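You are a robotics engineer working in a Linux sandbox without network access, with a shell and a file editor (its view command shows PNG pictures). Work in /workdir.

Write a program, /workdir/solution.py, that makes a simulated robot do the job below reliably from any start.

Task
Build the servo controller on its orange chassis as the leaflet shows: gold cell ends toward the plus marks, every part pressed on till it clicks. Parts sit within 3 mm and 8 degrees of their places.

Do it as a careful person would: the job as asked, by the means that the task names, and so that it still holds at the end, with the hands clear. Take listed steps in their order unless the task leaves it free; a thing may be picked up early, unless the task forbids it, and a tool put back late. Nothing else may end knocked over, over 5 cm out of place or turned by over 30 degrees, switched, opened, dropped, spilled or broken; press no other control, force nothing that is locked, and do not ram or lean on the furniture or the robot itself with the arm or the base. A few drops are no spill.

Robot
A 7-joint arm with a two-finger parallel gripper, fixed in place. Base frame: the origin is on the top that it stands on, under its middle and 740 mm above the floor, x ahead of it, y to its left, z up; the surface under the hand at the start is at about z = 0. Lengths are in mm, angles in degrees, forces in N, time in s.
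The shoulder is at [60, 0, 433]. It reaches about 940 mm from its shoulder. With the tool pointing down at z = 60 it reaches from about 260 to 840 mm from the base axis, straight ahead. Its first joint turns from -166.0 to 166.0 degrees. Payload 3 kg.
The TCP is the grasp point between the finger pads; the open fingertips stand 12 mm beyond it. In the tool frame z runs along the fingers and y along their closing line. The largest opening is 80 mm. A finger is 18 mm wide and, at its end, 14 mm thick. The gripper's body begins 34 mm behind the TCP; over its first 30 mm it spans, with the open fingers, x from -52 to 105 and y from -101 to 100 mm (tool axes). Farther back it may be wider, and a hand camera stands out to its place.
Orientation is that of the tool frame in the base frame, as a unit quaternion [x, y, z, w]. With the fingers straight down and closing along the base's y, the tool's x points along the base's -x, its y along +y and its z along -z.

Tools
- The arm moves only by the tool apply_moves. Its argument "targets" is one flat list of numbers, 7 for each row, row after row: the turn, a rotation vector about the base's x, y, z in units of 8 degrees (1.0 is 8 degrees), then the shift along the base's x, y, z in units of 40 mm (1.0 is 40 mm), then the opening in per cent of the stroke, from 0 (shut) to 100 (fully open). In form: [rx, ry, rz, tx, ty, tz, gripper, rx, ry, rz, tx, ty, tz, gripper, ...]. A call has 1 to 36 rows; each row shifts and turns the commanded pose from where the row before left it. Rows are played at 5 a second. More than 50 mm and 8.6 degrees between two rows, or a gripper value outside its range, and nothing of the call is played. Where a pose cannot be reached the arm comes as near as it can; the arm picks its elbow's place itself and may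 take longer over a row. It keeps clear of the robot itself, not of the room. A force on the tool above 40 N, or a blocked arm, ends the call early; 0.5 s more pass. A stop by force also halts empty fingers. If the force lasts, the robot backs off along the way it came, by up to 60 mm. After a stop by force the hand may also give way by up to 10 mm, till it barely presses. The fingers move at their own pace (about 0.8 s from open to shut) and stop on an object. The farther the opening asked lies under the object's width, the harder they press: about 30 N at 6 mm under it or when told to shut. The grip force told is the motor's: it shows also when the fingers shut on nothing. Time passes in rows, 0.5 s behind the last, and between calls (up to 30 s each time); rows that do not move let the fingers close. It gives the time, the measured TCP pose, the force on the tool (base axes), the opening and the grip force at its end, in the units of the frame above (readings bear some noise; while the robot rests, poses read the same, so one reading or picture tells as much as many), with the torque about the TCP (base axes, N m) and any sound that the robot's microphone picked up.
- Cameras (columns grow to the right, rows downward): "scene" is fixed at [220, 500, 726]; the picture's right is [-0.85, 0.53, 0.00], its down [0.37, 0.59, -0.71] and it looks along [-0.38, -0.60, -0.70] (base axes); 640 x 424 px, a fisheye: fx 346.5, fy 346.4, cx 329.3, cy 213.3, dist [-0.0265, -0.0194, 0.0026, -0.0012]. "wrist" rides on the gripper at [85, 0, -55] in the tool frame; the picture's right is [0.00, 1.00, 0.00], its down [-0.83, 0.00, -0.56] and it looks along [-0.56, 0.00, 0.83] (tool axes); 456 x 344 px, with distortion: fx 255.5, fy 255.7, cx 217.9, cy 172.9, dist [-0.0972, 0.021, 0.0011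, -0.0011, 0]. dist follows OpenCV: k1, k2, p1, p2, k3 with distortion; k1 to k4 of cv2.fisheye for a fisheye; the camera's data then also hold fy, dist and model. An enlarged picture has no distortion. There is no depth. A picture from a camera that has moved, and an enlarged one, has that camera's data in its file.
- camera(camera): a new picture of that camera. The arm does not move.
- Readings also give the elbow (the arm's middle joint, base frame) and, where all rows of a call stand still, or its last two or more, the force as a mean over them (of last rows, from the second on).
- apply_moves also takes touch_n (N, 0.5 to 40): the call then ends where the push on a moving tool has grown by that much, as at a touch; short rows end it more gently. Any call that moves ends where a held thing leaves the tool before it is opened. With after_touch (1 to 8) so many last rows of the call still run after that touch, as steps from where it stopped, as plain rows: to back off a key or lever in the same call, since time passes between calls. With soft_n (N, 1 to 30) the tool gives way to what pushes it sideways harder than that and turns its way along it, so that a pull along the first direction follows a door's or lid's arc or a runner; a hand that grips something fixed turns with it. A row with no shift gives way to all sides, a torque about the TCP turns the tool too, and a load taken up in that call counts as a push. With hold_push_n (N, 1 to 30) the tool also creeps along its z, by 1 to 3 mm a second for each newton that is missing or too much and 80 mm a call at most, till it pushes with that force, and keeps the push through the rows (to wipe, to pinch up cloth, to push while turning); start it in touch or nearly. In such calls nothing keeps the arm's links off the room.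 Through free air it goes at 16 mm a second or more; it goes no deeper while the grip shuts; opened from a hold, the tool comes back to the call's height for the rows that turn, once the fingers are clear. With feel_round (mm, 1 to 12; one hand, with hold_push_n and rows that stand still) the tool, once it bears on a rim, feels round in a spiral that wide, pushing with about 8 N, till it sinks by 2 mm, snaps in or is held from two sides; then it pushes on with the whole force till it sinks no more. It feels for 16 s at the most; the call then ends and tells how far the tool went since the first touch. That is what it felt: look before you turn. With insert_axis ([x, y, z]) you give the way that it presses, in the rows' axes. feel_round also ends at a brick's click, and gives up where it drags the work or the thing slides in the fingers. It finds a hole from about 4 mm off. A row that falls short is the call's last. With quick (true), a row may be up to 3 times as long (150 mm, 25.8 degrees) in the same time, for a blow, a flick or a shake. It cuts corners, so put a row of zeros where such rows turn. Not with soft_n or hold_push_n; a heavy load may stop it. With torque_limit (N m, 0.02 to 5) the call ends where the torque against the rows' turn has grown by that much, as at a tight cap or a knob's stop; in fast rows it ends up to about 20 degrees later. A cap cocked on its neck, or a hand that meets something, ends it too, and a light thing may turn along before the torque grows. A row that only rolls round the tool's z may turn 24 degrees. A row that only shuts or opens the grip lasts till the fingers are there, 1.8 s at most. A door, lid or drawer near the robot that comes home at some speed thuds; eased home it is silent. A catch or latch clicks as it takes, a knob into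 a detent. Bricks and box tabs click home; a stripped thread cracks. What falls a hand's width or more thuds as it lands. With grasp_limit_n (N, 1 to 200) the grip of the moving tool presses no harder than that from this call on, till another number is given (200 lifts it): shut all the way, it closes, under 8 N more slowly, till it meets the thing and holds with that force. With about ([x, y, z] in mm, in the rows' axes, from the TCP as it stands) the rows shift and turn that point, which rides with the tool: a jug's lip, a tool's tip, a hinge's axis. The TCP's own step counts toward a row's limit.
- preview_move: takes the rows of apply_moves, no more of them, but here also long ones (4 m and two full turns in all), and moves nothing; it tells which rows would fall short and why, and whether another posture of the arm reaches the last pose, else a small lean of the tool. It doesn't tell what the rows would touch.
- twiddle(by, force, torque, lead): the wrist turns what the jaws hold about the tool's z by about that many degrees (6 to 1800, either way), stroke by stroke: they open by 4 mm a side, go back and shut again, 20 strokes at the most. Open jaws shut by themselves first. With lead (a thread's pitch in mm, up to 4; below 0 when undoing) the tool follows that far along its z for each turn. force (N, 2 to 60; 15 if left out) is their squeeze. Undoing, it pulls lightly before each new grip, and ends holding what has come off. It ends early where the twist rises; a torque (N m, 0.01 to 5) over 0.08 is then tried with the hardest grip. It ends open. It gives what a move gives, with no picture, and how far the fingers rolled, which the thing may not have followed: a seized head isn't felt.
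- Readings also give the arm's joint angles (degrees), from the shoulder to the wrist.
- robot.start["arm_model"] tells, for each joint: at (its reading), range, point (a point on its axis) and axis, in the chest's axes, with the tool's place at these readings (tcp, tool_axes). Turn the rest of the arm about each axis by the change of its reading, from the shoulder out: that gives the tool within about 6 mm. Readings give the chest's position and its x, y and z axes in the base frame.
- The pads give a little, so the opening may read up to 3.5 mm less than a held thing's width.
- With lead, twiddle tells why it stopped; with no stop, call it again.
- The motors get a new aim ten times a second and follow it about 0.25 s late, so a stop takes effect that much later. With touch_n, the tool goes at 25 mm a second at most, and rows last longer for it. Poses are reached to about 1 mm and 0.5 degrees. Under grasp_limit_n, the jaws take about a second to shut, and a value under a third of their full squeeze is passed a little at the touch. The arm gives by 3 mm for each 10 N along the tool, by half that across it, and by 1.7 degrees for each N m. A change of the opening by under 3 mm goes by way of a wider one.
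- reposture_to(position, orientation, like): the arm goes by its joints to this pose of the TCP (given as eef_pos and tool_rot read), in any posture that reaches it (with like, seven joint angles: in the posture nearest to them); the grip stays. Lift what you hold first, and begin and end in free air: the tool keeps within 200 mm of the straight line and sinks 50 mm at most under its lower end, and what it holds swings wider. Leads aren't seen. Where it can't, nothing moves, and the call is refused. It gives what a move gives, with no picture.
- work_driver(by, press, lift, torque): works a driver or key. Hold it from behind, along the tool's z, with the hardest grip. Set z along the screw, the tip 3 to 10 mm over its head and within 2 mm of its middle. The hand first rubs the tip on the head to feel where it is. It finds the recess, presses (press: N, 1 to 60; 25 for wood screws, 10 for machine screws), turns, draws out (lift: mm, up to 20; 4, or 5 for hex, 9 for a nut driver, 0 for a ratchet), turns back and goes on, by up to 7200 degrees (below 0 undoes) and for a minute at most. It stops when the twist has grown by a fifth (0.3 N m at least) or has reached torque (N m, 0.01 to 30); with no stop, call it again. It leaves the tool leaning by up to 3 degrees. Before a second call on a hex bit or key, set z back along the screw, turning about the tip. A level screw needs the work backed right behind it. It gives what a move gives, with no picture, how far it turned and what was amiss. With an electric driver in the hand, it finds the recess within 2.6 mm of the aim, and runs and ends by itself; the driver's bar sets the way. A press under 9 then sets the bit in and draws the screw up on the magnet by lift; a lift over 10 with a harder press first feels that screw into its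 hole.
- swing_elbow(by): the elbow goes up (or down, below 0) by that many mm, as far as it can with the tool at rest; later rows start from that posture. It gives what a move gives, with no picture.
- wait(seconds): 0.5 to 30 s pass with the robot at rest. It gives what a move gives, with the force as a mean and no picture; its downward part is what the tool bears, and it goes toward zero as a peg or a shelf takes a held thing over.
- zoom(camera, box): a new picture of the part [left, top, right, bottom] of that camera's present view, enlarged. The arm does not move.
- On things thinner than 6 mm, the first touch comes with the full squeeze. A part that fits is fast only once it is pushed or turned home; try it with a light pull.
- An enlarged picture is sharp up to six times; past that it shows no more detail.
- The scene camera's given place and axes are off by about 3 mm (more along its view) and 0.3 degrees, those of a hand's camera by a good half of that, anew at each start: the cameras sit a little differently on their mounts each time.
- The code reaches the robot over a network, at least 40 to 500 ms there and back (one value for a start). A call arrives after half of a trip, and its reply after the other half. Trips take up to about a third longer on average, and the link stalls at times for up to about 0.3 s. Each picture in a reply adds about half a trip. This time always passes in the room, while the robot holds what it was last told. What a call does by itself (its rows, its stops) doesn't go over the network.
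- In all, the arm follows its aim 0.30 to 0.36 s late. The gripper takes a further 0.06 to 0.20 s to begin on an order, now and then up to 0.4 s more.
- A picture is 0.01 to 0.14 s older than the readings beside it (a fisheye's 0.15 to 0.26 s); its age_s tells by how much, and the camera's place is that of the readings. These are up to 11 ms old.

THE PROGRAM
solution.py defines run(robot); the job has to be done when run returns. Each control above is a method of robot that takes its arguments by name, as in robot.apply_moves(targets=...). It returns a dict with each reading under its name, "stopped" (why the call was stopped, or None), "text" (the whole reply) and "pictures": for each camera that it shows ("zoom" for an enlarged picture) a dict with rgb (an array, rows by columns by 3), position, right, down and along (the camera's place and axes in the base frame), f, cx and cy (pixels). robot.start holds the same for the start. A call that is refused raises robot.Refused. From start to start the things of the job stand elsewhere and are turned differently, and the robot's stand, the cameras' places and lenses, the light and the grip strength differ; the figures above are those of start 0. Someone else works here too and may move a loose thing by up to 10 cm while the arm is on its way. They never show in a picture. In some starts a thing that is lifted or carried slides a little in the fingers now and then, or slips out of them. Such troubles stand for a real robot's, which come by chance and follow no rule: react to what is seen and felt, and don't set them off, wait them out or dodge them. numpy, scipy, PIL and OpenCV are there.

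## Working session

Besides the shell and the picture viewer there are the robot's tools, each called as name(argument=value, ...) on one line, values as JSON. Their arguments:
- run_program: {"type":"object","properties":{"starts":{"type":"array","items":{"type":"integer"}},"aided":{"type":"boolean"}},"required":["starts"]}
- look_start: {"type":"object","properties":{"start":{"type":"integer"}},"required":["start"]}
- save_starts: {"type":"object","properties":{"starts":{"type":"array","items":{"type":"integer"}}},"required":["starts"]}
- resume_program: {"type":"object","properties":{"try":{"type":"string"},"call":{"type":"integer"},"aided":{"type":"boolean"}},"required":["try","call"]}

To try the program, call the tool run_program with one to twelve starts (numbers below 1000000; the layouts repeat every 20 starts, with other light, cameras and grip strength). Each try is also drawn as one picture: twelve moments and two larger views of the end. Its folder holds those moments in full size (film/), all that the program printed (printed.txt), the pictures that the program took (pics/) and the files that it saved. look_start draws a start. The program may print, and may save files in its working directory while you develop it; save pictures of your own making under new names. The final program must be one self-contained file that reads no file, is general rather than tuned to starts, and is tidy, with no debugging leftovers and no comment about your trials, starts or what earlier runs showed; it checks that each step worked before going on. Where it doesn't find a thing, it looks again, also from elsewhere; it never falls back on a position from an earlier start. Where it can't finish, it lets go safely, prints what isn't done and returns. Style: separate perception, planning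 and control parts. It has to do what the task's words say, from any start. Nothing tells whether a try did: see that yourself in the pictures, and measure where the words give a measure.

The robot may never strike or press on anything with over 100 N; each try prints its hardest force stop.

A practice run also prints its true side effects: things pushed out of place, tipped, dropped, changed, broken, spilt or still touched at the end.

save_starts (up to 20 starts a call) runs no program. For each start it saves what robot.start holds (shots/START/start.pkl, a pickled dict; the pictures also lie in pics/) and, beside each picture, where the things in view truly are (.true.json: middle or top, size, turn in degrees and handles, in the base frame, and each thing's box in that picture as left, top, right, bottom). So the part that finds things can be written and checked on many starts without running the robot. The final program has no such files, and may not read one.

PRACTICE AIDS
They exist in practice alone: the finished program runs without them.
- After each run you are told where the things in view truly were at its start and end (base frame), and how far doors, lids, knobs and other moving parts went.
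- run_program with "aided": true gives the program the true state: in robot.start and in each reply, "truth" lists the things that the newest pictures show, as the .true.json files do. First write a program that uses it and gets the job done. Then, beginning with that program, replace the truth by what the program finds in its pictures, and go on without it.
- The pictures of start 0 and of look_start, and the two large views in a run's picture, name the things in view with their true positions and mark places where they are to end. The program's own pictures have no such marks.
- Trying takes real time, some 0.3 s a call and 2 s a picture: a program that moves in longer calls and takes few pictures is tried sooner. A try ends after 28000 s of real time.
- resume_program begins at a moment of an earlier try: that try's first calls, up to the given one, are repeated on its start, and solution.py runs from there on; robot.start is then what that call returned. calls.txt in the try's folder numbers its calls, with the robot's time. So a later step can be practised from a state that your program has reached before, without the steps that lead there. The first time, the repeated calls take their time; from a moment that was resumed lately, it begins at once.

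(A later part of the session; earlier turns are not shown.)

View /workdir/dev/m.png

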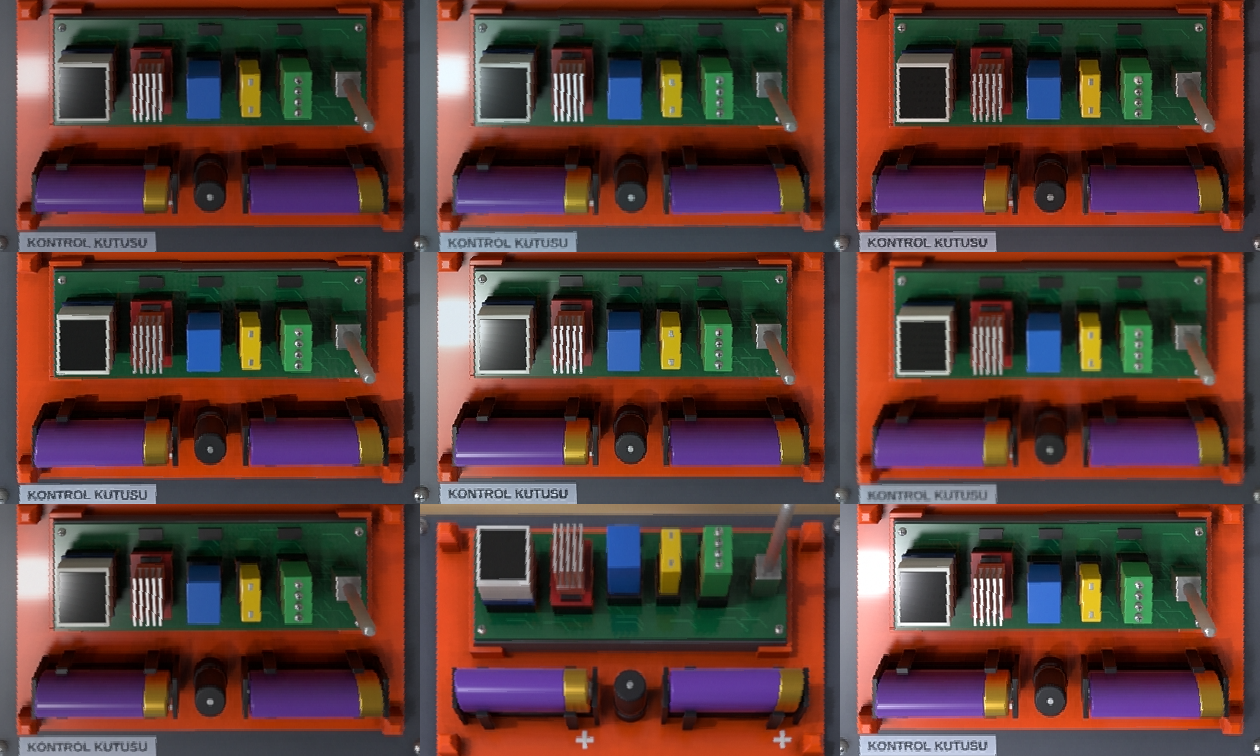

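```bash
cd /workdir/src; cat a_geometry.py b_shapes.py b_kit.py
```

```text
"""Builds the servo controller on its orange chassis.

Perception matches models of the kit to pictures of the hand's camera. Planning finds grips, postures and clear ways.
Control takes each part in the leaflet's order, feels it into its seat, and presses it on till it is heard to click.
"""
import itertools
import re
from dataclasses import dataclass, field

import cv2
import numpy as np
from scipy.ndimage import map_coordinates
from scipy.sparse.csgraph import dijkstra
from scipy.spatial.transform import Rotation

inv = np.linalg.inv
norm = np.linalg.norm
UP = np.array([0.0, 0.0, 1.0])
CHANCE = np.random.default_rng(0)
CUBE = np.array(list(itertools.product((1, -1), repeat=3)))


class Trouble(Exception):
    """A step did not work; the text says why."""


# ======================================================================================
# Geometry. Lengths are in mm, angles in degrees, poses are 4 x 4 matrices.
# ======================================================================================

def pose(p=(0, 0, 0), yaw=0.0, pitch=0.0, roll=0.0):
    """A pose, or as many as the arguments hold."""
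    angles = np.stack(np.broadcast_arrays(yaw, pitch, roll), -1)
    T = np.zeros((*np.broadcast_shapes(np.shape(p)[:-1], angles.shape[:-1]), 4, 4))
    T[..., :3, :3] = Rotation.from_euler('ZYX', angles, degrees=True).as_matrix()
    T[..., :3, 3], T[..., 3, 3] = p, 1
    return T


def twist(step):
    """The pose made of a shift (step[:3]) and a rotation vector (step[3:]), or one for each row of steps."""
    T = pose(step[..., :3])
    T[..., :3, :3] = Rotation.from_rotvec(step[..., 3:], degrees=True).as_matrix()
    return T


def downward(p, yaw=0.0, pitch=0.0, roll=0.0):
    """A tool pose that points down; at yaw 0 it closes along y, with the camera toward -x."""
    return pose(p, yaw, 180 + pitch, roll)


def shifted(T, x=0.0, y=0.0, z=0.0):
    return pose((x, y, z)) @ T


def carry(T, points):
    return np.asarray(points, float) @ T[:3, :3].T + T[:3, 3]


def heading(T):
    return float(np.degrees(np.arctan2(T[1, 0], T[0, 0])))


def tilt(T):
    return np.degrees(np.arccos(np.clip(T[..., 2, 2], -1, 1)))


def turn_between(A, B):
    """The rotation vector, in base axes, that turns A into B."""
    return Rotation.from_matrix(B[:3, :3] @ A[:3, :3].T).as_rotvec(degrees=True)


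def apart(A, B):
    return norm(A[:3, 3] - B[:3, 3])


def unit(v):
    return v / np.maximum(norm(v, axis=-1, keepdims=True), 1e-9)


def dot(a, b):
    return (a * b).sum(-1)


def lattice(count):
    """The whole points up to count from the origin on each axis, the nearest first."""
    return np.array(sorted(itertools.product(range(-count, count + 1), repeat=3), key=lambda p: np.dot(p, p)))


def disc(centre, radius):
    return [(centre[0] + radius * np.cos(a), centre[1] + radius * np.sin(a)) for a in np.radians(np.arange(0, 360, 30))]


class Boxes:
    """A set of oriented boxes: frames (n, 4, 4) and half sizes (n, 3)."""

    def __init__(self, frames=(), halves=()):
        self.frames = np.array(frames, float).reshape(-1, 4, 4)
        self.halves = np.array(halves, float).reshape(-1, 3)

    @classmethod
    def spanning(cls, *spans):
        """Boxes along the axes, each given as (x0, x1, y0, y1, z0, z1)."""
        spans = np.array(spans, float).reshape(-1, 3, 2)
        return cls([pose(middle) for middle in spans.mean(2)], abs(np.diff(spans))[..., 0] / 2)

    def __add__(self, other):
        return Boxes([*self.frames, *other.frames], [*self.halves, *other.halves])

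    def __iter__(self):
        return map(Boxes, self.frames, self.halves)

    def at(self, T):
        return Boxes(T @ self.frames, self.halves)

    def around(self, point, radius):
        near = norm(np.maximum(abs(self.local(point[None])[0]) - self.halves, 0), axis=1) < radius
        return Boxes(self.frames[near], self.halves[near])

    def lowest(self, poses):
        """For each pose of these boxes, the height of their lowest corner."""
        rows = (np.reshape(poses, (-1, 1, 4, 4)) @ self.frames)[:, :, 2]
        return (rows[..., 3] - dot(abs(rows[..., :3]), self.halves)).min(1)

    def local(self, points):
        """Points (n, 3) in the frame of each box, (n, boxes, 3)."""
        axes = self.frames[:, :3, :3]
        origins = np.einsum('bi,bij->bj', self.frames[:, :3, 3], axes)
        return (points @ axes.transpose(1, 0, 2).reshape(3, -1)).reshape(len(points), len(axes), 3) - origins

    def distance(self, points, cap=150.0):
        """From points (..., 3) to the nearest box, up to the cap."""
        flat = np.reshape(points, (-1, 3))
        middles, spans = self.frames[:, :3, 3], dot(abs(self.frames[:, :3, :3]), self.halves[:, None]) + cap
        near = ((middles - spans < flat.max(0)) & (middles + spans > flat.min(0))).all(1)
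        out = np.maximum(abs(Boxes(self.frames[near], self.halves[near]).local(flat)) - self.halves[near], 0)
        return np.sqrt(np.einsum('nbi,nbi->nb', out, out).min(1, initial=cap ** 2)).reshape(np.shape(points)[:-1])

    def hide(self, points, eye, slack=0.0):
        """Whether a box, grown by the slack, lies between each point and the eye."""
        start = self.local(np.reshape(points, (-1, 3)))
        way = self.local(eye[None]) - start + 1e-9
        low, high = ((side * (self.halves + slack) - start) / way for side in (-1, 1))
        return (np.maximum(low, high).min(-1, initial=1) > np.minimum(low, high).max(-1, initial=0)).any(1)

    def gap(self, poses, other, cap=60.0):
        """For each pose of these boxes, their gap to the other boxes, by separating axes."""
        frames = np.reshape(poses, (-1, 1, 4, 4)) @ self.frames
        offsets = other.frames[:, :3, 3] - frames[:, :, None, :3, 3]
        out = abs(other.local(frames[..., :3, 3].reshape(-1, 3))).reshape(offsets.shape) - other.halves
        n, a, b = np.nonzero(norm(np.maximum(out, 0), axis=-1) < norm(self.halves, axis=1)[:, None] + cap)
        mine, theirs = frames[n, a, :3, :3], other.frames[b, :3, :3]
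        rows, other_rows = mine.transpose(0, 2, 1), theirs.transpose(0, 2, 1)
        crossed = np.cross(rows[:, :, None], other_rows[:, None]).reshape(-1, 9, 3)
        axes = np.concatenate([rows, other_rows, unit(crossed)], 1)
        apartness = (abs(dot(axes, offsets[n, a, b, None])) - dot(abs(axes @ mine), self.halves[a, None])
                     - dot(abs(axes @ theirs), other.halves[b, None]))
        apartness[norm(axes, axis=-1) < 0.5] = -1e4
        gaps = np.full(len(frames), float(cap))
        np.minimum.at(gaps, n, apartness.max(1, initial=-1e4))
        return gaps


# ======================================================================================
# What the kit looks like, and where the leaflet puts each part
# ======================================================================================

WOOD, ORANGE, RED, PURPLE, BLUE, GREEN, LIME, YELLOW, DARK, LIGHT, MUDDY = (1 << bit for bit in range(11))
GREY = DARK | LIGHT


@dataclass
class Solid:
    """A convex prism of one colour. The edges of a detail count only in the last passes of a fit."""
    outline: np.ndarray
    low: float
    high: float
    colour: int
    detail: bool = False
    frame: np.ndarray = field(default_factory=pose)

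    @property
    def round(self):
        return len(self.outline) > 4

    def box(self):
        (x0, y0), (x1, y1) = self.outline.min(0), self.outline.max(0)
        return Boxes.spanning((x0, x1, y0, y1, self.low, self.high)).at(self.frame)


def block(x, y, length, width, low, high, colour, detail=False, frame=pose()):
    corners = np.array([(-1, -1), (1, -1), (1, 1), (-1, 1)]) * (length / 2, width / 2) + (x, y)
    return Solid(corners, low, high, colour, detail, frame)


def rod(x, y, diameter, low, high, colour, detail=False, frame=pose()):
    angles = np.linspace(0, 2 * np.pi, 32, endpoint=False)
    return Solid(np.c_[np.cos(angles), np.sin(angles)] * diameter / 2 + (x, y), low, high, colour, detail, frame)


def socket(x, length, width, low, high, wall=2.0):
    return ([block(x + s * (length - wall) / 2, 0, wall, width, low, high, DARK, True) for s in (1, -1)]
            + [block(x, s * (width - wall) / 2, length - wall, wall, low, high, DARK, True) for s in (1, -1)])


class Shape:
    """Solids, sampled along their edges and over their faces, so that they can be matched to a picture.

    The colour gives the shape away; it looks the same after a turn by its period, or after any if that is 0. It can be held
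    by its handle, which is a slice of its solids; the pads must then cover some of the core.
    """

    def __init__(self, colour, period, spacing, solids, handle=slice(None)):
        self.colour, self.period, self.solids = colour, period, solids
        self.boxes = sum((solid.box() for solid in solids), Boxes())
        self.palette = np.bitwise_or.reduce([solid.colour for solid in solids if solid.colour > 0]) & ~WOOD
        edges, faces, corners, planes, self.first_planes = [], [], [], [], []
        for index, solid in enumerate(solids):
            sides = len(solid.outline)
            low, high = (carry(solid.frame, np.c_[solid.outline, [z] * sides]) for z in (solid.low, solid.high))
            up, following = solid.frame[:3, 2], np.roll(np.arange(sides), -1)
            normals = unit(np.cross(low[following] - low, up))
            self.first_planes.append(len(planes))
            planes.extend(np.c_[[*normals, up, -up], [*dot(normals, low), up @ high[0], -up @ low[0]]])
            thin = solid.high - solid.low < 0.3
            for i, j in enumerate(following):
                lines = [(high[i], high[j], normals[i], up, False)]
                if not thin:
                    lines += [(low[i], low[j], normals[i], -up, False), (low[j], high[j], normals[i], normals[j], solid.round)]
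                    if not solid.round or i % 4 == 0:
                        faces += [(*p, *normals[i], solid.colour) for p in
                                  self.over(low[i], low[j] - low[i], high[i] - low[i], 1.6 * spacing)]
                for a, b, first, second, smooth in lines:
                    count = max(int(norm(b - a) / spacing), 1)
                    if smooth or not solid.round or i % max(int(spacing / norm(b - a)), 1) == 0:
                        edges += [(*(a + (b - a) * (k + 0.5) / count), *unit(b - a), *first, *second, smooth, solid.detail, index)
                                  for k in range(count)]
            for rim, normal in ((high, up), (low, -up)):
                a, b, d = rim[0], rim[sides // 4], rim[3 * sides // 4]
                faces += [(*p, *normal, solid.colour) for p in self.over(a, b - a, d - a, 1.6 * spacing)]
            corners.append(np.vstack([low, high]))
        self.edge_table, self.corners, self.planes = np.array(edges), np.vstack(corners), np.array(planes)
        self.face_table = CHANCE.permutation(faces)
        self.colour_share = np.mean(self.face_table[:, 6].astype(int) & colour > 0)
        self.middle = (self.corners.min(0) + self.corners.max(0)) / 2
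        self.size = np.ptp(self.corners, axis=0)
        self.bounds = Boxes([pose(self.middle)], [self.size / 2])
        self.handle = np.vstack(corners[handle])
        self.beside_handle = Boxes(*(np.delete(array, handle, 0) for array in (self.boxes.frames, self.boxes.halves)))
        self.handle_middle, half = (self.handle.min(0) + self.handle.max(0)) / 2, np.ptp(self.handle, axis=0) / 2
        self.axis = solids[0].frame[:3, 2] if solids[0].round else None
        self.core = Boxes([pose(self.handle_middle)], [(half - 2) * (1 if self.axis is None else abs(self.axis))])

    @staticmethod
    def over(corner, first, second, spacing):
        shares = [(np.arange(n) + 0.5) / n for n in (max(round(norm(side) / spacing), 1) for side in (first, second))]
        return [corner + a * first + b * second for a, b in itertools.product(*shares)]

    def unrolled(self, T):
        """T; for a round shape, rolled about its own axis till it is as upright as can be."""
        if self.axis is None or abs(T[2, :3] @ self.axis) > 0.98:
            return T
        rolled = T @ pose(self.middle) @ twist(np.outer(range(360), (0, 0, 0, *self.axis))) @ pose(-self.middle)
        return rolled[(rolled[:, 2, 0] + rolled[:, 2, 2]).argmax()]

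    def lowered(self, T):
        """T, moved straight up or down till the shape's lowest point is on the bench."""
        return pose(np.multiply.outer(-(T[..., 2, :3] @ self.corners.T).min(-1) - T[..., 2, 3], UP)) @ T

    def levelled(self, T, most):
        """T, set upright about the shape's middle if it leans by less than most degrees."""
        return pose(carry(T, self.middle), heading(T)) @ pose(-self.middle) if tilt(T) < most else T

    def unhidden(self, points, eye):
        """Whether no solid lies between each point and the eye."""
        slope = unit(eye - points) @ self.planes[:, :3].T
        at = (self.planes[:, 3] - 0.03 - points @ self.planes[:, :3].T) / np.where(abs(slope) < 1e-9, 1e-9, slope)
        enters = np.maximum.reduceat(np.where(slope < 0, at, 0), self.first_planes, axis=1)
        leaves = np.minimum.reduceat(np.where(slope >= 0, at, 1e4), self.first_planes, axis=1)
        return ~(leaves > np.maximum(enters, 0)).any(1)

    def edges(self, eye, details=True):
        """Rows (point, direction, ...) of the edge samples that an eye in the shape's frame can see."""
        table = self.edge_table
        first, second = (dot(eye - table[:, :3], table[:, k:k + 3]) > 0 for k in (6, 9))
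        table = table[np.where(table[:, 12] > 0, first ^ second, first | second) & (details | (table[:, 13] == 0))]
        return table[self.unhidden(table[:, :3], eye)]

    def faces(self, eye):
        """Points on the faces that the eye can see, their colours, and how squarely each is seen."""
        table = self.face_table[dot(unit(eye - self.face_table[:, :3]), self.face_table[:, 3:6]) > 0.15]
        table = table[self.unhidden(table[:, :3], eye)]
        return table[:, :3], table[:, 6].astype(int), dot(unit(eye - table[:, :3]), table[:, 3:6])


PLATE_TOP, BOARD_TOP, HOOD_TOP, REST_TOP, FOOT = 23.0, 9.0, 40.0, 4.0, 6.0
BOARD_Y, SHAFT_X = 24.0, 67.0
HOLDER_X, HOLDER_Y, HOLDER_TOP, CELL_BED = 52.0, -32.0, 39.5, 26.5
PLUS_X, PLUS_Y = 26.0, -50.0
SOCKETS = {'display module': (-60, 25, 29), 'driver module': (-29, 20, 31), 'relay': (-3, 17.7, 21.8),
           'fuse': (19, 12.4, 21.8), 'terminal block': (41.3, 15.3, 24.3)}
ALONG_X = pose((0, 0, 9), pitch=90)


def holder(x):
    return ([block(x + s * 34.8, HOLDER_Y, 2.4, 20, PLATE_TOP, HOLDER_TOP, DARK, True) for s in (1, -1)]
            + [block(x + s * 22, HOLDER_Y + t * 11.1, 5.5, 2.5, PLATE_TOP, 36.4, DARK, True) for s in (1, -1) for t in (1, -1)]
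            + [block(x, HOLDER_Y, 67, 12, PLATE_TOP, CELL_BED, DARK)])


CHASSIS = Shape(ORANGE, 360, 5, [
    block(0, -3.6, 240, 155, 0, 18.4, GREY), block(0, 0, 204, 124, 20, PLATE_TOP, ORANGE), *holder(-HOLDER_X), *holder(HOLDER_X),
    rod(0, HOLDER_Y, 17.5, PLATE_TOP, 28.3, DARK | ORANGE, True)])
BOARD = Shape(GREEN, 360, 4, [
    block(0, 0, 159.6, 55.6, 0, 8, GREY), block(0, 0, 158.8, 54.8, 8, BOARD_TOP, GREEN),
    block(SHAFT_X, 0, 12, 12, BOARD_TOP, 18, GREY), rod(SHAFT_X, 0, 6, 18, 51, GREY | WOOD | GREEN, True),
    *[wall for x, length, width in SOCKETS.values() for wall in socket(x, length, width, BOARD_TOP, 14)]], handle=slice(2))
DISPLAY = Shape(DARK, 180, 2, [
    block(0, 0, 20, 24, 0, FOOT, DARK), block(0, 0, 26, 29.6, FOOT, 7.6, BLUE | DARK, True),
    block(0, 0, 25, 27.8, 7.6, 16.4, GREY | WOOD), block(0, 0, 22, 24, 16.6, 16.7, DARK)])
DRIVER = Shape(RED, 180, 2, [
    block(0, 0, 15, 26, 0, FOOT, DARK), block(0, 0, 20, 31.8, FOOT, 7.6, RED),
    *[block(0, s * 13.6, 10, 2.6, 7.6, 9.8, DARK, True) for s in (1, -1)], block(0, 0, 13.4, 22, 7.6, 20.8, GREY | WOOD)])
RELAY = Shape(BLUE, 180, 1.5, [block(0, 0, 13, 17, 0, FOOT, DARK), block(0, 0, 15, 19, FOOT, 21, BLUE)])
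FUSE = Shape(YELLOW, 180, 1.5, [block(0, 0, 7.5, 17, 0, FOOT, DARK), block(0, 0, 9, 19.8, FOOT, 19, YELLOW)])
TERMINAL = Shape(LIME, 180, 1.5, [
    block(0, 0, 10.6, 19.6, 0, FOOT, DARK), block(0, 0, 12.8, 21.8, FOOT, 19, LIME),
    *[rod(0, y, 3.6, 19.2, 19.4, GREY | GREEN, True) for y in (-7.5, -2.5, 2.5, 7.5)]])
BUZZER = Shape(DARK, 0, 1.5, [
    rod(0, 0, 11.5, 0, FOOT, DARK), rod(0, 0, 15.9, FOOT, 17.8, DARK), rod(0, 0, 3, 18, 18.1, GREY, True)])
KNOB = Shape(DARK, 0, 1.5, [rod(0, 0, 17.9, 0, 15.6, DARK), rod(0, 0, 13.2, 16.7, 16.8, LIGHT | WOOD)])
CELL = Shape(PURPLE, 360, 2, [
    rod(0, 0, 18, -31.8, 20.6, PURPLE, frame=ALONG_X), rod(0, 0, 18, 20.6, 31.6, YELLOW | ORANGE, frame=ALONG_X)])
HOOD = Shape(ORANGE, 360, 5, [
    block(0, 0, 204, 124, 0, HOOD_TOP, ORANGE), block(0, -5, 53, 14, HOOD_TOP, 58, ORANGE, True),
    block(-13, 25, 130, 38, HOOD_TOP, 40.1, ~0), block(0, -41.8, 76, 12.6, HOOD_TOP, 40.1, GREY),
    rod(SHAFT_X, BOARD_Y, 9.2, HOOD_TOP, 40.1, ~0, True)], handle=slice(1, 2))
CELL_REST = Shape(GREY, 180, 4, [
    block(0, 0, 56, 84, 0, REST_TOP, GREY | PURPLE),
    *[block(x, y, 6, 2.5, REST_TOP, 13.5, GREY | PURPLE, True) for x in (-22, 22) for y in (-35, -13, 13, 35)]])

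# The leaflet's frame lies in the middle of its front edge; the sheet leans back from there.
LEAFLET_WIDTH = 420.0
LEAFLET = Boxes.spanning((-216, 216, -5, 95, 0, 300)).at(pose(roll=-27))


@dataclass(eq=False)
class Part:
    """A part of the kit.

    It is held with the fingertips at its tip, or aside from there along its x axis, closing along its y axis turned by across.
    It is let go at the drop above its seat and then pressed on at one of its tops. On its way in it meets less than the drag, in N.
    """
    name: str
    shape: Shape
    seat: np.ndarray = None
    tip: tuple = None
    width: float = None
    tops: list = None
    drag: float = 2.4
    drop: float = 2.5
    across: float = 0.0
    asides: tuple = (0,)
    place: np.ndarray = None
    last_seen: np.ndarray = None
    fitted: bool = False


def kit():
    """The parts, in the leaflet's order."""
    def module(name, shape, tip, width):
        seat = pose((SOCKETS[name][0], BOARD_Y, PLATE_TOP + BOARD_TOP + 1))
        return Part(name, shape, seat, (0, 0, tip), width, [(0, 0, shape.size[2])])

    def cell(name, x):
        return Part(name, CELL, pose((x, HOLDER_Y, CELL_BED + 1.5)), (0.6, 0, 8.5), 65, [(0, 0, 18)], drag=7, drop=6.5, across=90)

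    return [Part('main board', BOARD, pose((0, BOARD_Y, PLATE_TOP)), (0, 0, 2), 56, [(8, 23, BOARD_TOP), (SHAFT_X, 0, 51)],
                 drag=5, asides=(0, 14, -14, 45, -45, 54, -54)),
            module('display module', DISPLAY, 9, 28), module('driver module', DRIVER, 11, 22),
            module('relay', RELAY, 8, 19), module('fuse', FUSE, 8, 20), module('terminal block', TERMINAL, 8, 22),
            Part('buzzer', BUZZER, pose((0, HOLDER_Y, PLATE_TOP)), (0, 0, 7.1), 16, [(0, 0, 18)], drag=5, drop=4.7),
            cell('first cell', -HOLDER_X), cell('second cell', HOLDER_X),
            Part('hood', HOOD, pose((0, 0, PLATE_TOP)), (0, -5, 42.5), 14, [(0, -5, 58)], drag=5),
            Part('knob', KNOB, pose((SHAFT_X, BOARD_Y, 65)), (0, 0, 4), 18, [(0, 0, 16.8)], drop=6.5)]
```

```bash
cd /workdir/src; cat c_vision.py c_search.py
```

```text
# ======================================================================================
# Perception: pictures, and matching shapes to them
# ======================================================================================

# Coloured classes as (direction, tolerance, least strength) in the plane of log(red / green), log(blue / green).
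HUES = {ORANGE: (-42, 22, 0.62), RED: (-4, 19, 0.5), PURPLE: (58, 24, 0.3), BLUE: (132, 28, 0.3),
        GREEN: (-146, 30, 0.22), YELLOW: (-80, 16, 0.75)}
WOOD_CHROMA = np.array([0.19, -0.32])
LEVEL_MOVES, ALL_MOVES = (0, 1, 5), (0, 1, 2, 3, 4, 5)


def chroma(rgb):
    """Per pixel, log(red / green), log(blue / green) and the brightness."""
    level = cv2.GaussianBlur(np.asarray(rgb, np.float32), (0, 0), 0.6) + 6
    return np.log(level[..., 0] / level[..., 1]), np.log(level[..., 2] / level[..., 1]), level.max(-1)


class WhiteBalance:
    """Learns the camera's colour cast from the deepest common shade of the bench's wood; glare makes the wood paler."""
    CASTS = np.linspace(-0.17, 0.17, 35)

    def __init__(self):
        self.counts = np.zeros((len(self.CASTS) - 1,) * 2)

    def learn(self, rgb):
        a, b, value = chroma(rgb)
        self.counts += np.histogram2d(a[value > 70] - WOOD_CHROMA[0], b[value > 70] - WOOD_CHROMA[1], self.CASTS)[0]

    @property
    def cast(self):
        counts = cv2.GaussianBlur(self.counts, (0, 0), 1.2)
        merit = counts * (counts > 0.1 * counts.max()) * np.exp(-self.CASTS[1:] / 0.04)
        return self.CASTS[list(np.unravel_index(merit.argmax(), merit.shape))] + 0.005


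def colour_classes(rgb, cast):
    a, b, value = chroma(rgb)
    a, b = a - cast[0], b - cast[1]
    strength, direction = np.hypot(a, b), np.degrees(np.arctan2(b, a))
    woodiness = (a * WOOD_CHROMA[0] + b * WOOD_CHROMA[1]) / (WOOD_CHROMA @ WOOD_CHROMA)
    wood = (woodiness > 0.53) & (woodiness < 1.8) & (abs(direction + 58) < 17)
    usual = np.median(value[wood]) if wood.mean() > 0.03 else 140.0
    classes = np.where(wood & (value > 0.3 * usual), WOOD, 0)
    for colour, (hue, tolerance, least) in HUES.items():
        classes |= colour * ((abs((direction - hue + 180) % 360 - 180) < tolerance) & (strength > least) & (value > 0.22 * usual))
    classes |= LIME * (((classes & GREEN) > 0) & ((direction % 360 > 210) | (value > 0.75 * usual)))
    neutral = strength < 0.24
    classes |= DARK * ((neutral & (value < 0.66 * usual)) | ((strength < 0.6) & (value < 0.36 * usual)))
    classes |= LIGHT * (neutral & (value > 0.56 * usual) & ~wood)
    return np.where(classes > 0, classes, MUDDY)


class View:
    """A picture of the hand's camera, taken with the tool at this pose and the camera at this pose in the tool's frame.

    It is clear where no finger covers it. Screens are things that may hide a part; muted pixels tell nothing by their colour.
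    """

    def __init__(self, picture, tool, mount, opening, cast):
        self.rgb, self.tool, self.camera = np.asarray(picture['rgb']), tool, tool @ mount
        self.height, self.width = self.rgb.shape[:2]
        self.focal = np.array([picture['f'], picture.get('fy', picture['f'])])
        self.centre = np.array([picture['cx'], picture['cy']]) - 0.5
        self.distortion = np.array(picture.get('dist', np.zeros(5)), float)
        self.classes = colour_classes(self.rgb, cast)
        self.blurs = {}
        self.clear = ~self.covered(fingers(opening).at(tool), 1.0)
        self.screens, self.muted = Boxes(), ~self.clear

    def covered(self, boxes, slack):
        """The pixels that these boxes, grown by the slack, cover."""
        mask = np.zeros((self.height, self.width), np.uint8)
        for frame, half in zip(boxes.frames, boxes.halves):
            pixels = self.project(carry(frame, CUBE * (half + slack)))
            cv2.fillConvexPoly(mask, cv2.convexHull(np.clip(pixels, -2e4, 2e4).astype(np.int32)), 1)
        return mask > 0

    def distort(self, xy):
        k1, k2, p1, p2, k3 = self.distortion
        x, y, r2 = xy[..., 0], xy[..., 1], np.minimum(dot(xy, xy), 2.0)
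        tangential = np.stack([2 * p1 * x * y + p2 * (r2 + 2 * x * x), p1 * (r2 + 2 * y * y) + 2 * p2 * x * y], -1)
        return xy * (1 + r2 * (k1 + r2 * (k2 + r2 * k3)))[..., None] + tangential

    def project(self, points, camera=None):
        local = carry(inv(self.camera if camera is None else camera), points)
        return self.distort(np.clip(local[..., :2] / np.maximum(local[..., 2:], 1.0), -30, 30)) * self.focal + self.centre

    def on_level(self, pixels, z):
        """Where the rays of these pixels meet the level z."""
        xy = seen = (np.asarray(pixels, float) - self.centre) / self.focal
        for _ in range(8):
            xy = xy + seen - self.distort(xy)
        rays = np.concatenate([xy, np.ones_like(xy[..., :1])], -1) @ self.camera[:3, :3].T
        return self.camera[:3, 3] + rays * (z - self.camera[2, 3]) / np.minimum(rays[..., 2:], -0.05)

    def pixels_per_mm(self, point):
        return self.focal[0] / max(carry(inv(self.camera), point)[2], 1.0)

    def shows(self, pixels, border=1):
        inside = ((pixels >= border) & (pixels <= np.array([self.width, self.height]) - 1 - border)).all(-1)
        return inside & self.lookup(self.clear, pixels)

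    def tells(self, pixels):
        return self.shows(pixels) & ~self.lookup(self.muted, pixels)

    def unscreened(self, points):
        return ~self.screens.hide(points, self.camera[:3, 3], -0.7)

    def lookup(self, image, pixels):
        return image[np.clip(np.rint(pixels[..., 1]), 0, self.height - 1).astype(int),
                     np.clip(np.rint(pixels[..., 0]), 0, self.width - 1).astype(int)]

    def profiles(self, pixels, blur):
        """The picture's colours at these pixels, blurred, on a scale that suits dark and bright places alike."""
        if blur not in self.blurs:
            self.blurs[blur] = cv2.GaussianBlur(np.sqrt(self.rgb.astype(np.float32) + 8), (0, 0), blur)
        at = [pixels[..., 1], pixels[..., 0]]
        return np.stack([map_coordinates(self.blurs[blur][..., k], at, order=1, mode='nearest') for k in range(3)], -1)

    def eye(self, T):
        return carry(inv(T), self.camera[:3, 3])


@dataclass
class EdgeMatch:
    """Edge samples of a shape, and the edges of one picture that were found across them."""
    view: View
    rows: np.ndarray
    targets: np.ndarray
    normals: np.ndarray
    weights: np.ndarray

    def misses(self, T, camera=None):
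        return dot(self.view.project(carry(T, self.rows[:, :3]), camera) - self.targets, self.normals)


def match_edges(view, shape, T, reach):
    """Look across each visible edge, up to reach mm either way, for the picture's sharpest change."""
    scale = view.pixels_per_mm(carry(T, shape.middle))
    rows = shape.edges(view.eye(T), details=reach < 1.7 and scale > 1.2)
    rows = rows[view.shows(view.project(carry(T, rows[:, :3])), 3) & view.unscreened(carry(T, rows[:, :3]))]
    pixels = view.project(carry(T, rows[:, :3]))
    normals = unit(view.project(carry(T, rows[:, :3] + rows[:, 3:6])) - pixels) @ [[0, 1], [-1, 0]]
    span = max(reach * scale, 2.0)
    step = max(span / 14, 0.5)
    offsets = np.arange(-np.ceil(span / step) - 1, np.ceil(span / step) + 1.5) * step
    blur = 0.7 if step < 0.9 else 1.5 if step < 2 else 3.0
    colours = view.profiles(pixels[:, None] + offsets[:, None] * normals[:, None], blur)
    change = norm(colours[:, 2:] - colours[:, :-2], axis=-1) / (2 * step) * max(blur, 1.0)
    peak = (change[:, 1:-1] >= change[:, 2:]) & (change[:, 1:-1] >= change[:, :-2])
    merit = peak * np.minimum(change[:, 1:-1], 0.7 + 0.3 * change[:, 1:-1]) * np.exp(-(offsets[2:-2] / span) ** 2)
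    best, each = merit.argmax(1) + 1, np.arange(len(rows))
    before, at, after = (change[each, best + k] for k in (-1, 0, 1))
    found = offsets[best + 1] + step * np.clip(0.5 * (after - before) / np.maximum(2 * at - before - after, 1e-6), -1, 1)
    weights = np.clip((at - 0.1) / 0.5, 0, 1) * (merit.max(1, initial=0) > 0)
    return EdgeMatch(view, rows, pixels + found[:, None] * normals, normals, weights)


def robust_solve(misses, weights, spread, stiffness):
    """The parameters that make misses(parameters) small, with outliers played down; stiffness holds them near 0."""
    x = np.zeros(len(stiffness))
    now = misses(x)
    slopes = np.stack([(misses(step) - now) / 0.01 for step in 0.01 * np.eye(len(x))], -1)
    for widen in (4, 2, 1.4, 1, 1, 1):
        w = weights / (1 + ((now + slopes @ x) / (spread * widen)) ** 2) ** 2
        x = -np.linalg.solve((slopes.T * w) @ slopes + np.diag(stiffness), (slopes.T * w) @ now)
    return x


def moved_by(T, shape, moves, amounts, axes):
    """T after small moves about the shape's middle; moves 0 to 2 shift along these axes, 3 to 5 turn round them."""
    step, pivot = np.zeros(6), pose(carry(T, shape.middle))
    step[list(moves)], pivot[:3, :3] = amounts, axes
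    return pivot @ twist(step) @ inv(pivot) @ T


def refine(shape, T, views, reaches, moves=LEVEL_MOVES, axes=np.eye(3)):
    """Move a shape until its edges lie on those of the pictures."""
    for reach in reaches:
        matches = [match_edges(view, shape, T, reach) for view in views]
        spread = np.concatenate([np.full(len(m.rows), max(0.3 * reach * m.view.pixels_per_mm(carry(T, shape.middle)), 0.7))
                                 for m in matches])
        amounts = robust_solve(lambda x: np.concatenate([m.misses(moved_by(T, shape, moves, x, axes)) for m in matches]),
                               np.concatenate([m.weights for m in matches]), spread, np.full(len(moves), 0.5))
        T = moved_by(T, shape, moves, amounts, axes)
    return T


def calibrate(shape, T, views, mount):
    """The pose of a fixed shape and the camera's pose on the hand, from pictures taken from all round, near and far."""
    for reach in (10, 8, 6, 5, 4, 3, 1.6, 1.2, 0.8, 0.6):
        matches = [match_edges(view, shape, T, reach) for view in views]
        moves = (0, 1, 2, 5)

        def misses(x):
            moved = moved_by(T, shape, moves, x[6:], np.eye(3))
            return np.concatenate([m.misses(moved, m.view.camera @ twist(x[:6])) for m in matches])

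        x = robust_solve(misses, np.concatenate([m.weights for m in matches]), max(0.6 * reach, 0.6), np.full(10, 0.5))
        T, mount = moved_by(T, shape, moves, x[6:], np.eye(3)), mount @ twist(x[:6])
        for view in views:
            view.camera = view.tool @ mount
    return T, mount


# ======================================================================================
# Perception: finding things
# ======================================================================================

SURE, GOOD, LIKELY = 0.78, 0.68, 0.6
SIDES = pose(pitch=(0, 90, 180, 270, 0, 0), roll=(0, 0, 0, 0, 90, 270))


def blobs(view, shape, colour=None, but=Boxes()):
    """The places where the picture has a patch, of the shape's colour or the given one, about as large as the shape."""
    patches = ((view.classes & (colour or shape.colour)) > 0) & ~view.muted & ~view.covered(but, 2.0)
    joint = max(int(min(shape.size) * view.focal[0] / view.camera[2, 3] / 2), 1) if shape is DRIVER else 1
    patches = cv2.morphologyEx(patches.astype(np.uint8), cv2.MORPH_CLOSE, np.ones((joint, joint)))
    _, _, stats, centres = cv2.connectedComponentsWithStats(patches)
    spots = view.on_level(centres[1:], shape.middle[2])
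    areas = stats[1:, cv2.CC_STAT_AREA] / np.array([view.pixels_per_mm(spot) ** 2 for spot in spots])
    shares = areas / np.prod(np.sort(shape.size)[1:])
    return spots[(shares > (0.04 if shape is DRIVER else 0.15)) & (shares < 4) & (stats[1:, cv2.CC_STAT_AREA] >= 5)]


def on_wood(view, shape, spot):
    """Whether the picture shows the bench's wood round a shape at this spot."""
    rings = np.array([disc(spot, shape.size.max() / 2 + gap) for gap in (14, 30)]).reshape(-1, 2)
    pixels = view.project(np.c_[rings, np.zeros(len(rings))])
    return ((view.lookup(view.classes, pixels) & WOOD) > 0)[view.shows(pixels)].sum() >= 7


def colour_match(view, shape, T, shifts=np.zeros((1, 3)), most=1000):
    """For each shift of T, from 0 to 1: the faces have their colours, and the shape's own colour ends at its outline."""
    points, colours, squareness = shape.faces(view.eye(T))
    centre, points = carry(T, shape.middle), carry(T, points)
    seen, (weights, agreement) = view.unscreened(points), np.zeros((2, len(shifts)))
    for colour in np.unique(colours):
        group = np.nonzero(colours == colour)[0]
        weight, group = squareness[group].sum() ** 0.4, group[:most]
        pixels = view.project(points[group] + shifts[:, None])
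        shown = (view.tells(pixels) & seen[group]) * squareness[group] * weight / squareness[group].sum()
        weights += shown.sum(1)
        agreement += (shown * ((view.lookup(view.classes, pixels) & colour) > 0)).sum(1)
    around = outline(view, shape, T, 2 + 0.02 * shape.size.max() * view.pixels_per_mm(centre))
    around = around + (view.project(centre + shifts) - view.project(centre))[:, None]
    shown = view.tells(around)
    spill = (shown & ((view.lookup(view.classes, around) & shape.colour) > 0)).sum(1) / np.maximum(shown.sum(1), 1)
    in_sight = (view.tells(view.project(points[:30] + shifts[:, None])) & seen[:30]).mean(1)
    return agreement / np.maximum(weights, 1e-6) * (1 - 0.6 * spill) * np.minimum(2 * in_sight, 1)


def outline(view, shape, T, gap):
    """Pixels all round the shape's picture, gap pixels outside it."""
    hull = cv2.convexHull(view.project(carry(T, shape.corners)).astype(np.float32))[:, 0]
    sides = np.roll(hull, -1, 0) - hull
    ends = np.cumsum(norm(sides, axis=1))
    along = (np.arange(40) + 0.5) / 40 * ends[-1]
    side = np.searchsorted(ends, along)
    way = unit(sides[side])
    return hull[side] + sides[side] - way * (ends[side] - along)[:, None] + gap * way @ [[0, -1], [1, 0]]


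def edge_match(view, shape, T):
    """The share of the shape's edges that the picture shows in their place."""
    match = match_edges(view, shape, T, 1.5)
    tolerance = max(0.45 * view.pixels_per_mm(carry(T, shape.middle)), 0.8)
    return float((np.minimum(2 * match.weights, 1) * np.exp(-(match.misses(T) / tolerance) ** 4)).sum() / max(len(match.rows), 20))


def likeness(view, shape, T):
    """From 0 to 1, how well the picture shows the shape at T."""
    return float(np.sqrt(colour_match(view, shape, T)[0] * edge_match(view, shape, T)))


def best_shifts(view, shape, T, yaws, step, count):
    """For each turn of T about the upright, the shift on a grid that suits the colours best, as (score, pose); best first."""
    shifts = step * np.array([(x, y, 0) for x in range(-count, count + 1) for y in range(-count, count + 1)])
    shifts = shifts[norm(shifts, axis=1).argsort()]
    guesses = []
    for yaw in yaws:
        turned = moved_by(T, shape, (5,), (yaw,), np.eye(3))
        scores = colour_match(view, shape, turned, shifts, 40 if count > 3 else 200)
        guesses.append((scores.max(), shifted(turned, *shifts[scores.argmax()])))
    return sorted(guesses, key=lambda guess: -guess[0])


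def locate(view, shape, spot, rest=pose()):
    """The likeness and the pose of the shape's best fit near a spot, resting as given and turned any way."""
    step, period = shape.size.max() / 16, shape.period if tilt(rest) < 5 else 360
    guesses = best_shifts(view, shape, shifted(rest, *(spot - carry(rest, shape.middle))[:2]), np.arange(0, max(period, 1), 12), step, 4)
    tried, best = [], (0.0, None)
    for score, T in guesses:
        if len(tried) == 4 or score < max(0.75 * guesses[0][0], 0.3):
            break
        if all(norm(turn_between(T, other)) > 30 for other in tried):
            tried.append(T)
            for finer in (2, 5):
                T = best_shifts(view, shape, T, np.array([0, -6, 6, -12, 12]) / finer, step / finer, 2)[0][1]
            T = refine(shape, T, [view], (3, 2, 1.5, 1.2, 0.8, 0.6))
            best = max(best, (likeness(view, shape, T), T), key=lambda fit: fit[0])
    return best


def relocate(view, shape, T, moves=LEVEL_MOVES):
    """The likeness and the pose of a shape that is thought to be at T; it is taken to have moved only if that fits clearly better."""
    kept = refine(shape, T, [view], (1.5, 1.5, 1, 0.6), moves)
    score = likeness(view, shape, kept)
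    other, moved = (0.0, None) if score > SURE else locate(view, shape, carry(T, shape.middle), T)
    return (other, nearest_alike(shape, moved, T)) if other > max(score + 0.1, 0.5) else (score, kept)


@dataclass(eq=False)
class Sighting:
    score: float
    shape: Shape
    place: np.ndarray

    def clashes(self, other):
        """Whether both cannot be true, as one lies within the other. A cell may lie on its rest."""
        return ({self.shape, other.shape} != {CELL, CELL_REST} and apart(self.place, other.place) < 250
                and self.shape.bounds.gap(self.place, other.shape.bounds.at(other.place))[0] < -5)


class Search:
    """Collects, picture by picture, sightings of some parts among things that are known."""

    def __init__(self, parts, assembly, known):
        self.parts, self.assembly, self.known, self.sightings, self.tried = parts, assembly, known, [], []

    def leads(self, view):
        """(shape, spot) for each patch of a wide picture that deserves a closer look."""
        for shape in sorted({part.shape for part in self.parts}, key=lambda shape: -shape.size.prod()):
            for spot in [*blobs(view, shape, but=self.assembly), *blobs(view, shape, ~WOOD, self.assembly)]:
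                sure = [s for s in self.sightings if s.score > (LIKELY if s.shape.size.max() > 100 else SURE)]
                taken = sum((s.shape.bounds.at(s.place) for s in sure if {s.shape, shape} != {CELL, CELL_REST}), self.known)
                if (sum(s.shape is shape and s.score > SURE for s in sure) < sum(part.shape is shape for part in self.parts)
                        and norm(spot - SHOULDER) < 950 and on_wood(view, shape, spot)
                        and not taken.hide(spot, view.camera[:3, 3], -2)[0]
                        and not any(tried is shape and norm(spot - at) < 0.4 * shape.size.max() and (seen is view or score < 0.4)
                                    for tried, at, seen, score in self.tried)):
                    self.tried.append([shape, spot, view, 0.0])
                    yield shape, spot

    def judge(self, view, shape, spot):
        """Follow up the last lead in an enlarged picture."""
        patches = [at for at in blobs(view, shape, but=self.assembly) if norm(at - spot) < 0.7 * shape.size.max()]
        score, place = locate(view, shape, np.mean(patches, axis=0)) if patches else (0.0, None)
        self.tried[-1][3] = score
        if score > 0.4:
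            new = Sighting(score, shape, place)
            if not any(old.score >= score and old.clashes(new) for old in self.sightings):
                self.sightings = [old for old in self.sightings if not old.clashes(new)] + [new]

    def best(self, least):
        """Pairs of a part and the best sighting of its shape that scores at least this much."""
        left = sorted((s for s in self.sightings if s.score >= least), key=lambda sighting: -sighting.score)
        for part in self.parts:
            sighting = next((s for s in left if s.shape is part.shape), None)
            if sighting is not None:
                left.remove(sighting)
                yield part, sighting


def newness(view, shape, spot):
    """Per pixel, from 0 to 1, how much of a patch as large as the shape at the spot has its colours and is not muted."""
    blur = 0.22 * np.median(shape.size) * view.pixels_per_mm(spot)
    patches = (np.float32(((view.classes & colours) > 0) & ~view.muted) for colours in (shape.palette, shape.colour))
    any_colour, own_colour = (cv2.GaussianBlur(patch, (0, 0), blur, borderType=cv2.BORDER_CONSTANT) for patch in patches)
    return (any_colour + np.minimum(own_colour / shape.colour_share, 1)) / 2


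def new_patches(view, shape):
    """(newness, spot on the bench behind it) for each patch of a wide picture that may be the shape."""
    image = newness(view, shape, view.on_level(view.centre, 30))
    _, _, _, peaks = cv2.connectedComponentsWithStats(np.uint8((image > 0.2) & (image > cv2.dilate(image, np.ones((21, 21))) - 0.01)))
    return zip(view.lookup(image, peaks[1:]), view.on_level(peaks[1:], shape.size.min() / 2))


def fit_freely(views, shape, spot, seeds):
    """The likeness and the pose of the shape's best fit, lying any way near a spot, to pictures from several sides."""
    def climb(T, step):
        shifts = step * lattice(1)
        scores = sum(colour_match(view, shape, T, shifts, 40) for view in views)
        return scores.max(), shifted(T, *shifts[scores.argmax()])

    def merit(T):
        sunk = -carry(T, shape.corners)[:, 2].min()
        return np.mean(sorted(likeness(view, shape, T) for view in views)[-3:]) - 0.06 * max(sunk - 1.5, 0)

    size, points = shape.size.max(), spot + 3 * lattice(10)
    points = points[points[:, 2] > shape.size.min() / 2 - 2]
    centre = points[sum(view.lookup(newness(view, shape, spot), view.project(points)) for view in views).argmax()]
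    on_a_side = [locate(view, shape, centre, rest) for view in views[:2] for rest in shape.lowered(SIDES)]
    fits = seeds + [T for score, T in on_a_side if score > 0.4]
    askew = pose(centre, *CHANCE.uniform(-180, 180, (3, 120)))
    square = pose(centre, CHANCE.uniform(0, 360, 180)) @ np.tile(SIDES, (30, 1, 1))
    climbers = sorted((climb(T @ pose(-shape.middle), size / 10) for T in [*askew, *square]), key=lambda fit: -fit[0])
    for fit in climbers[:14]:
        for share in np.geomspace(1, 0.2, 20):
            turned = moved_by(fit[1], shape, (3, 4, 5), share * CHANCE.normal(0, 14, 3), np.eye(3))
            fit = max(fit, climb(turned, share * size / 14), key=lambda fit: fit[0])
        fits.append(fit[1])
    fits = [refine(shape, T, views, (3 + size / 40, 3, 3, 2, 2, 1.5, 1, 0.6), ALL_MOVES) for T in fits]
    return max(((merit(T), T) for T in fits), key=lambda fit: fit[0])


def plus_end(views, chassis, holder_x):
    """1 or -1: the way along the chassis's x in which the white plus mark lies from the middle of a cell holder."""
    patch = np.array([(x, y, PLATE_TOP) for x in range(-5, 6) for y in range(-4, 5)])
    paleness = {1: [], -1: []}
    for view, end in itertools.product(views, paleness):
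        pixels = view.project(carry(chassis, patch + (holder_x + end * PLUS_X, PLUS_Y, 0)))
        if view.shows(pixels).all():
            green = view.lookup(view.rgb[..., 1], pixels)
            paleness[end].append(np.percentile(green, 92) - np.percentile(green, 45))
    log('plus', {k: np.round(v) for k, v in paleness.items()})  # DEV
    return max(paleness, key=lambda end: np.median(paleness[end] or 0))
```

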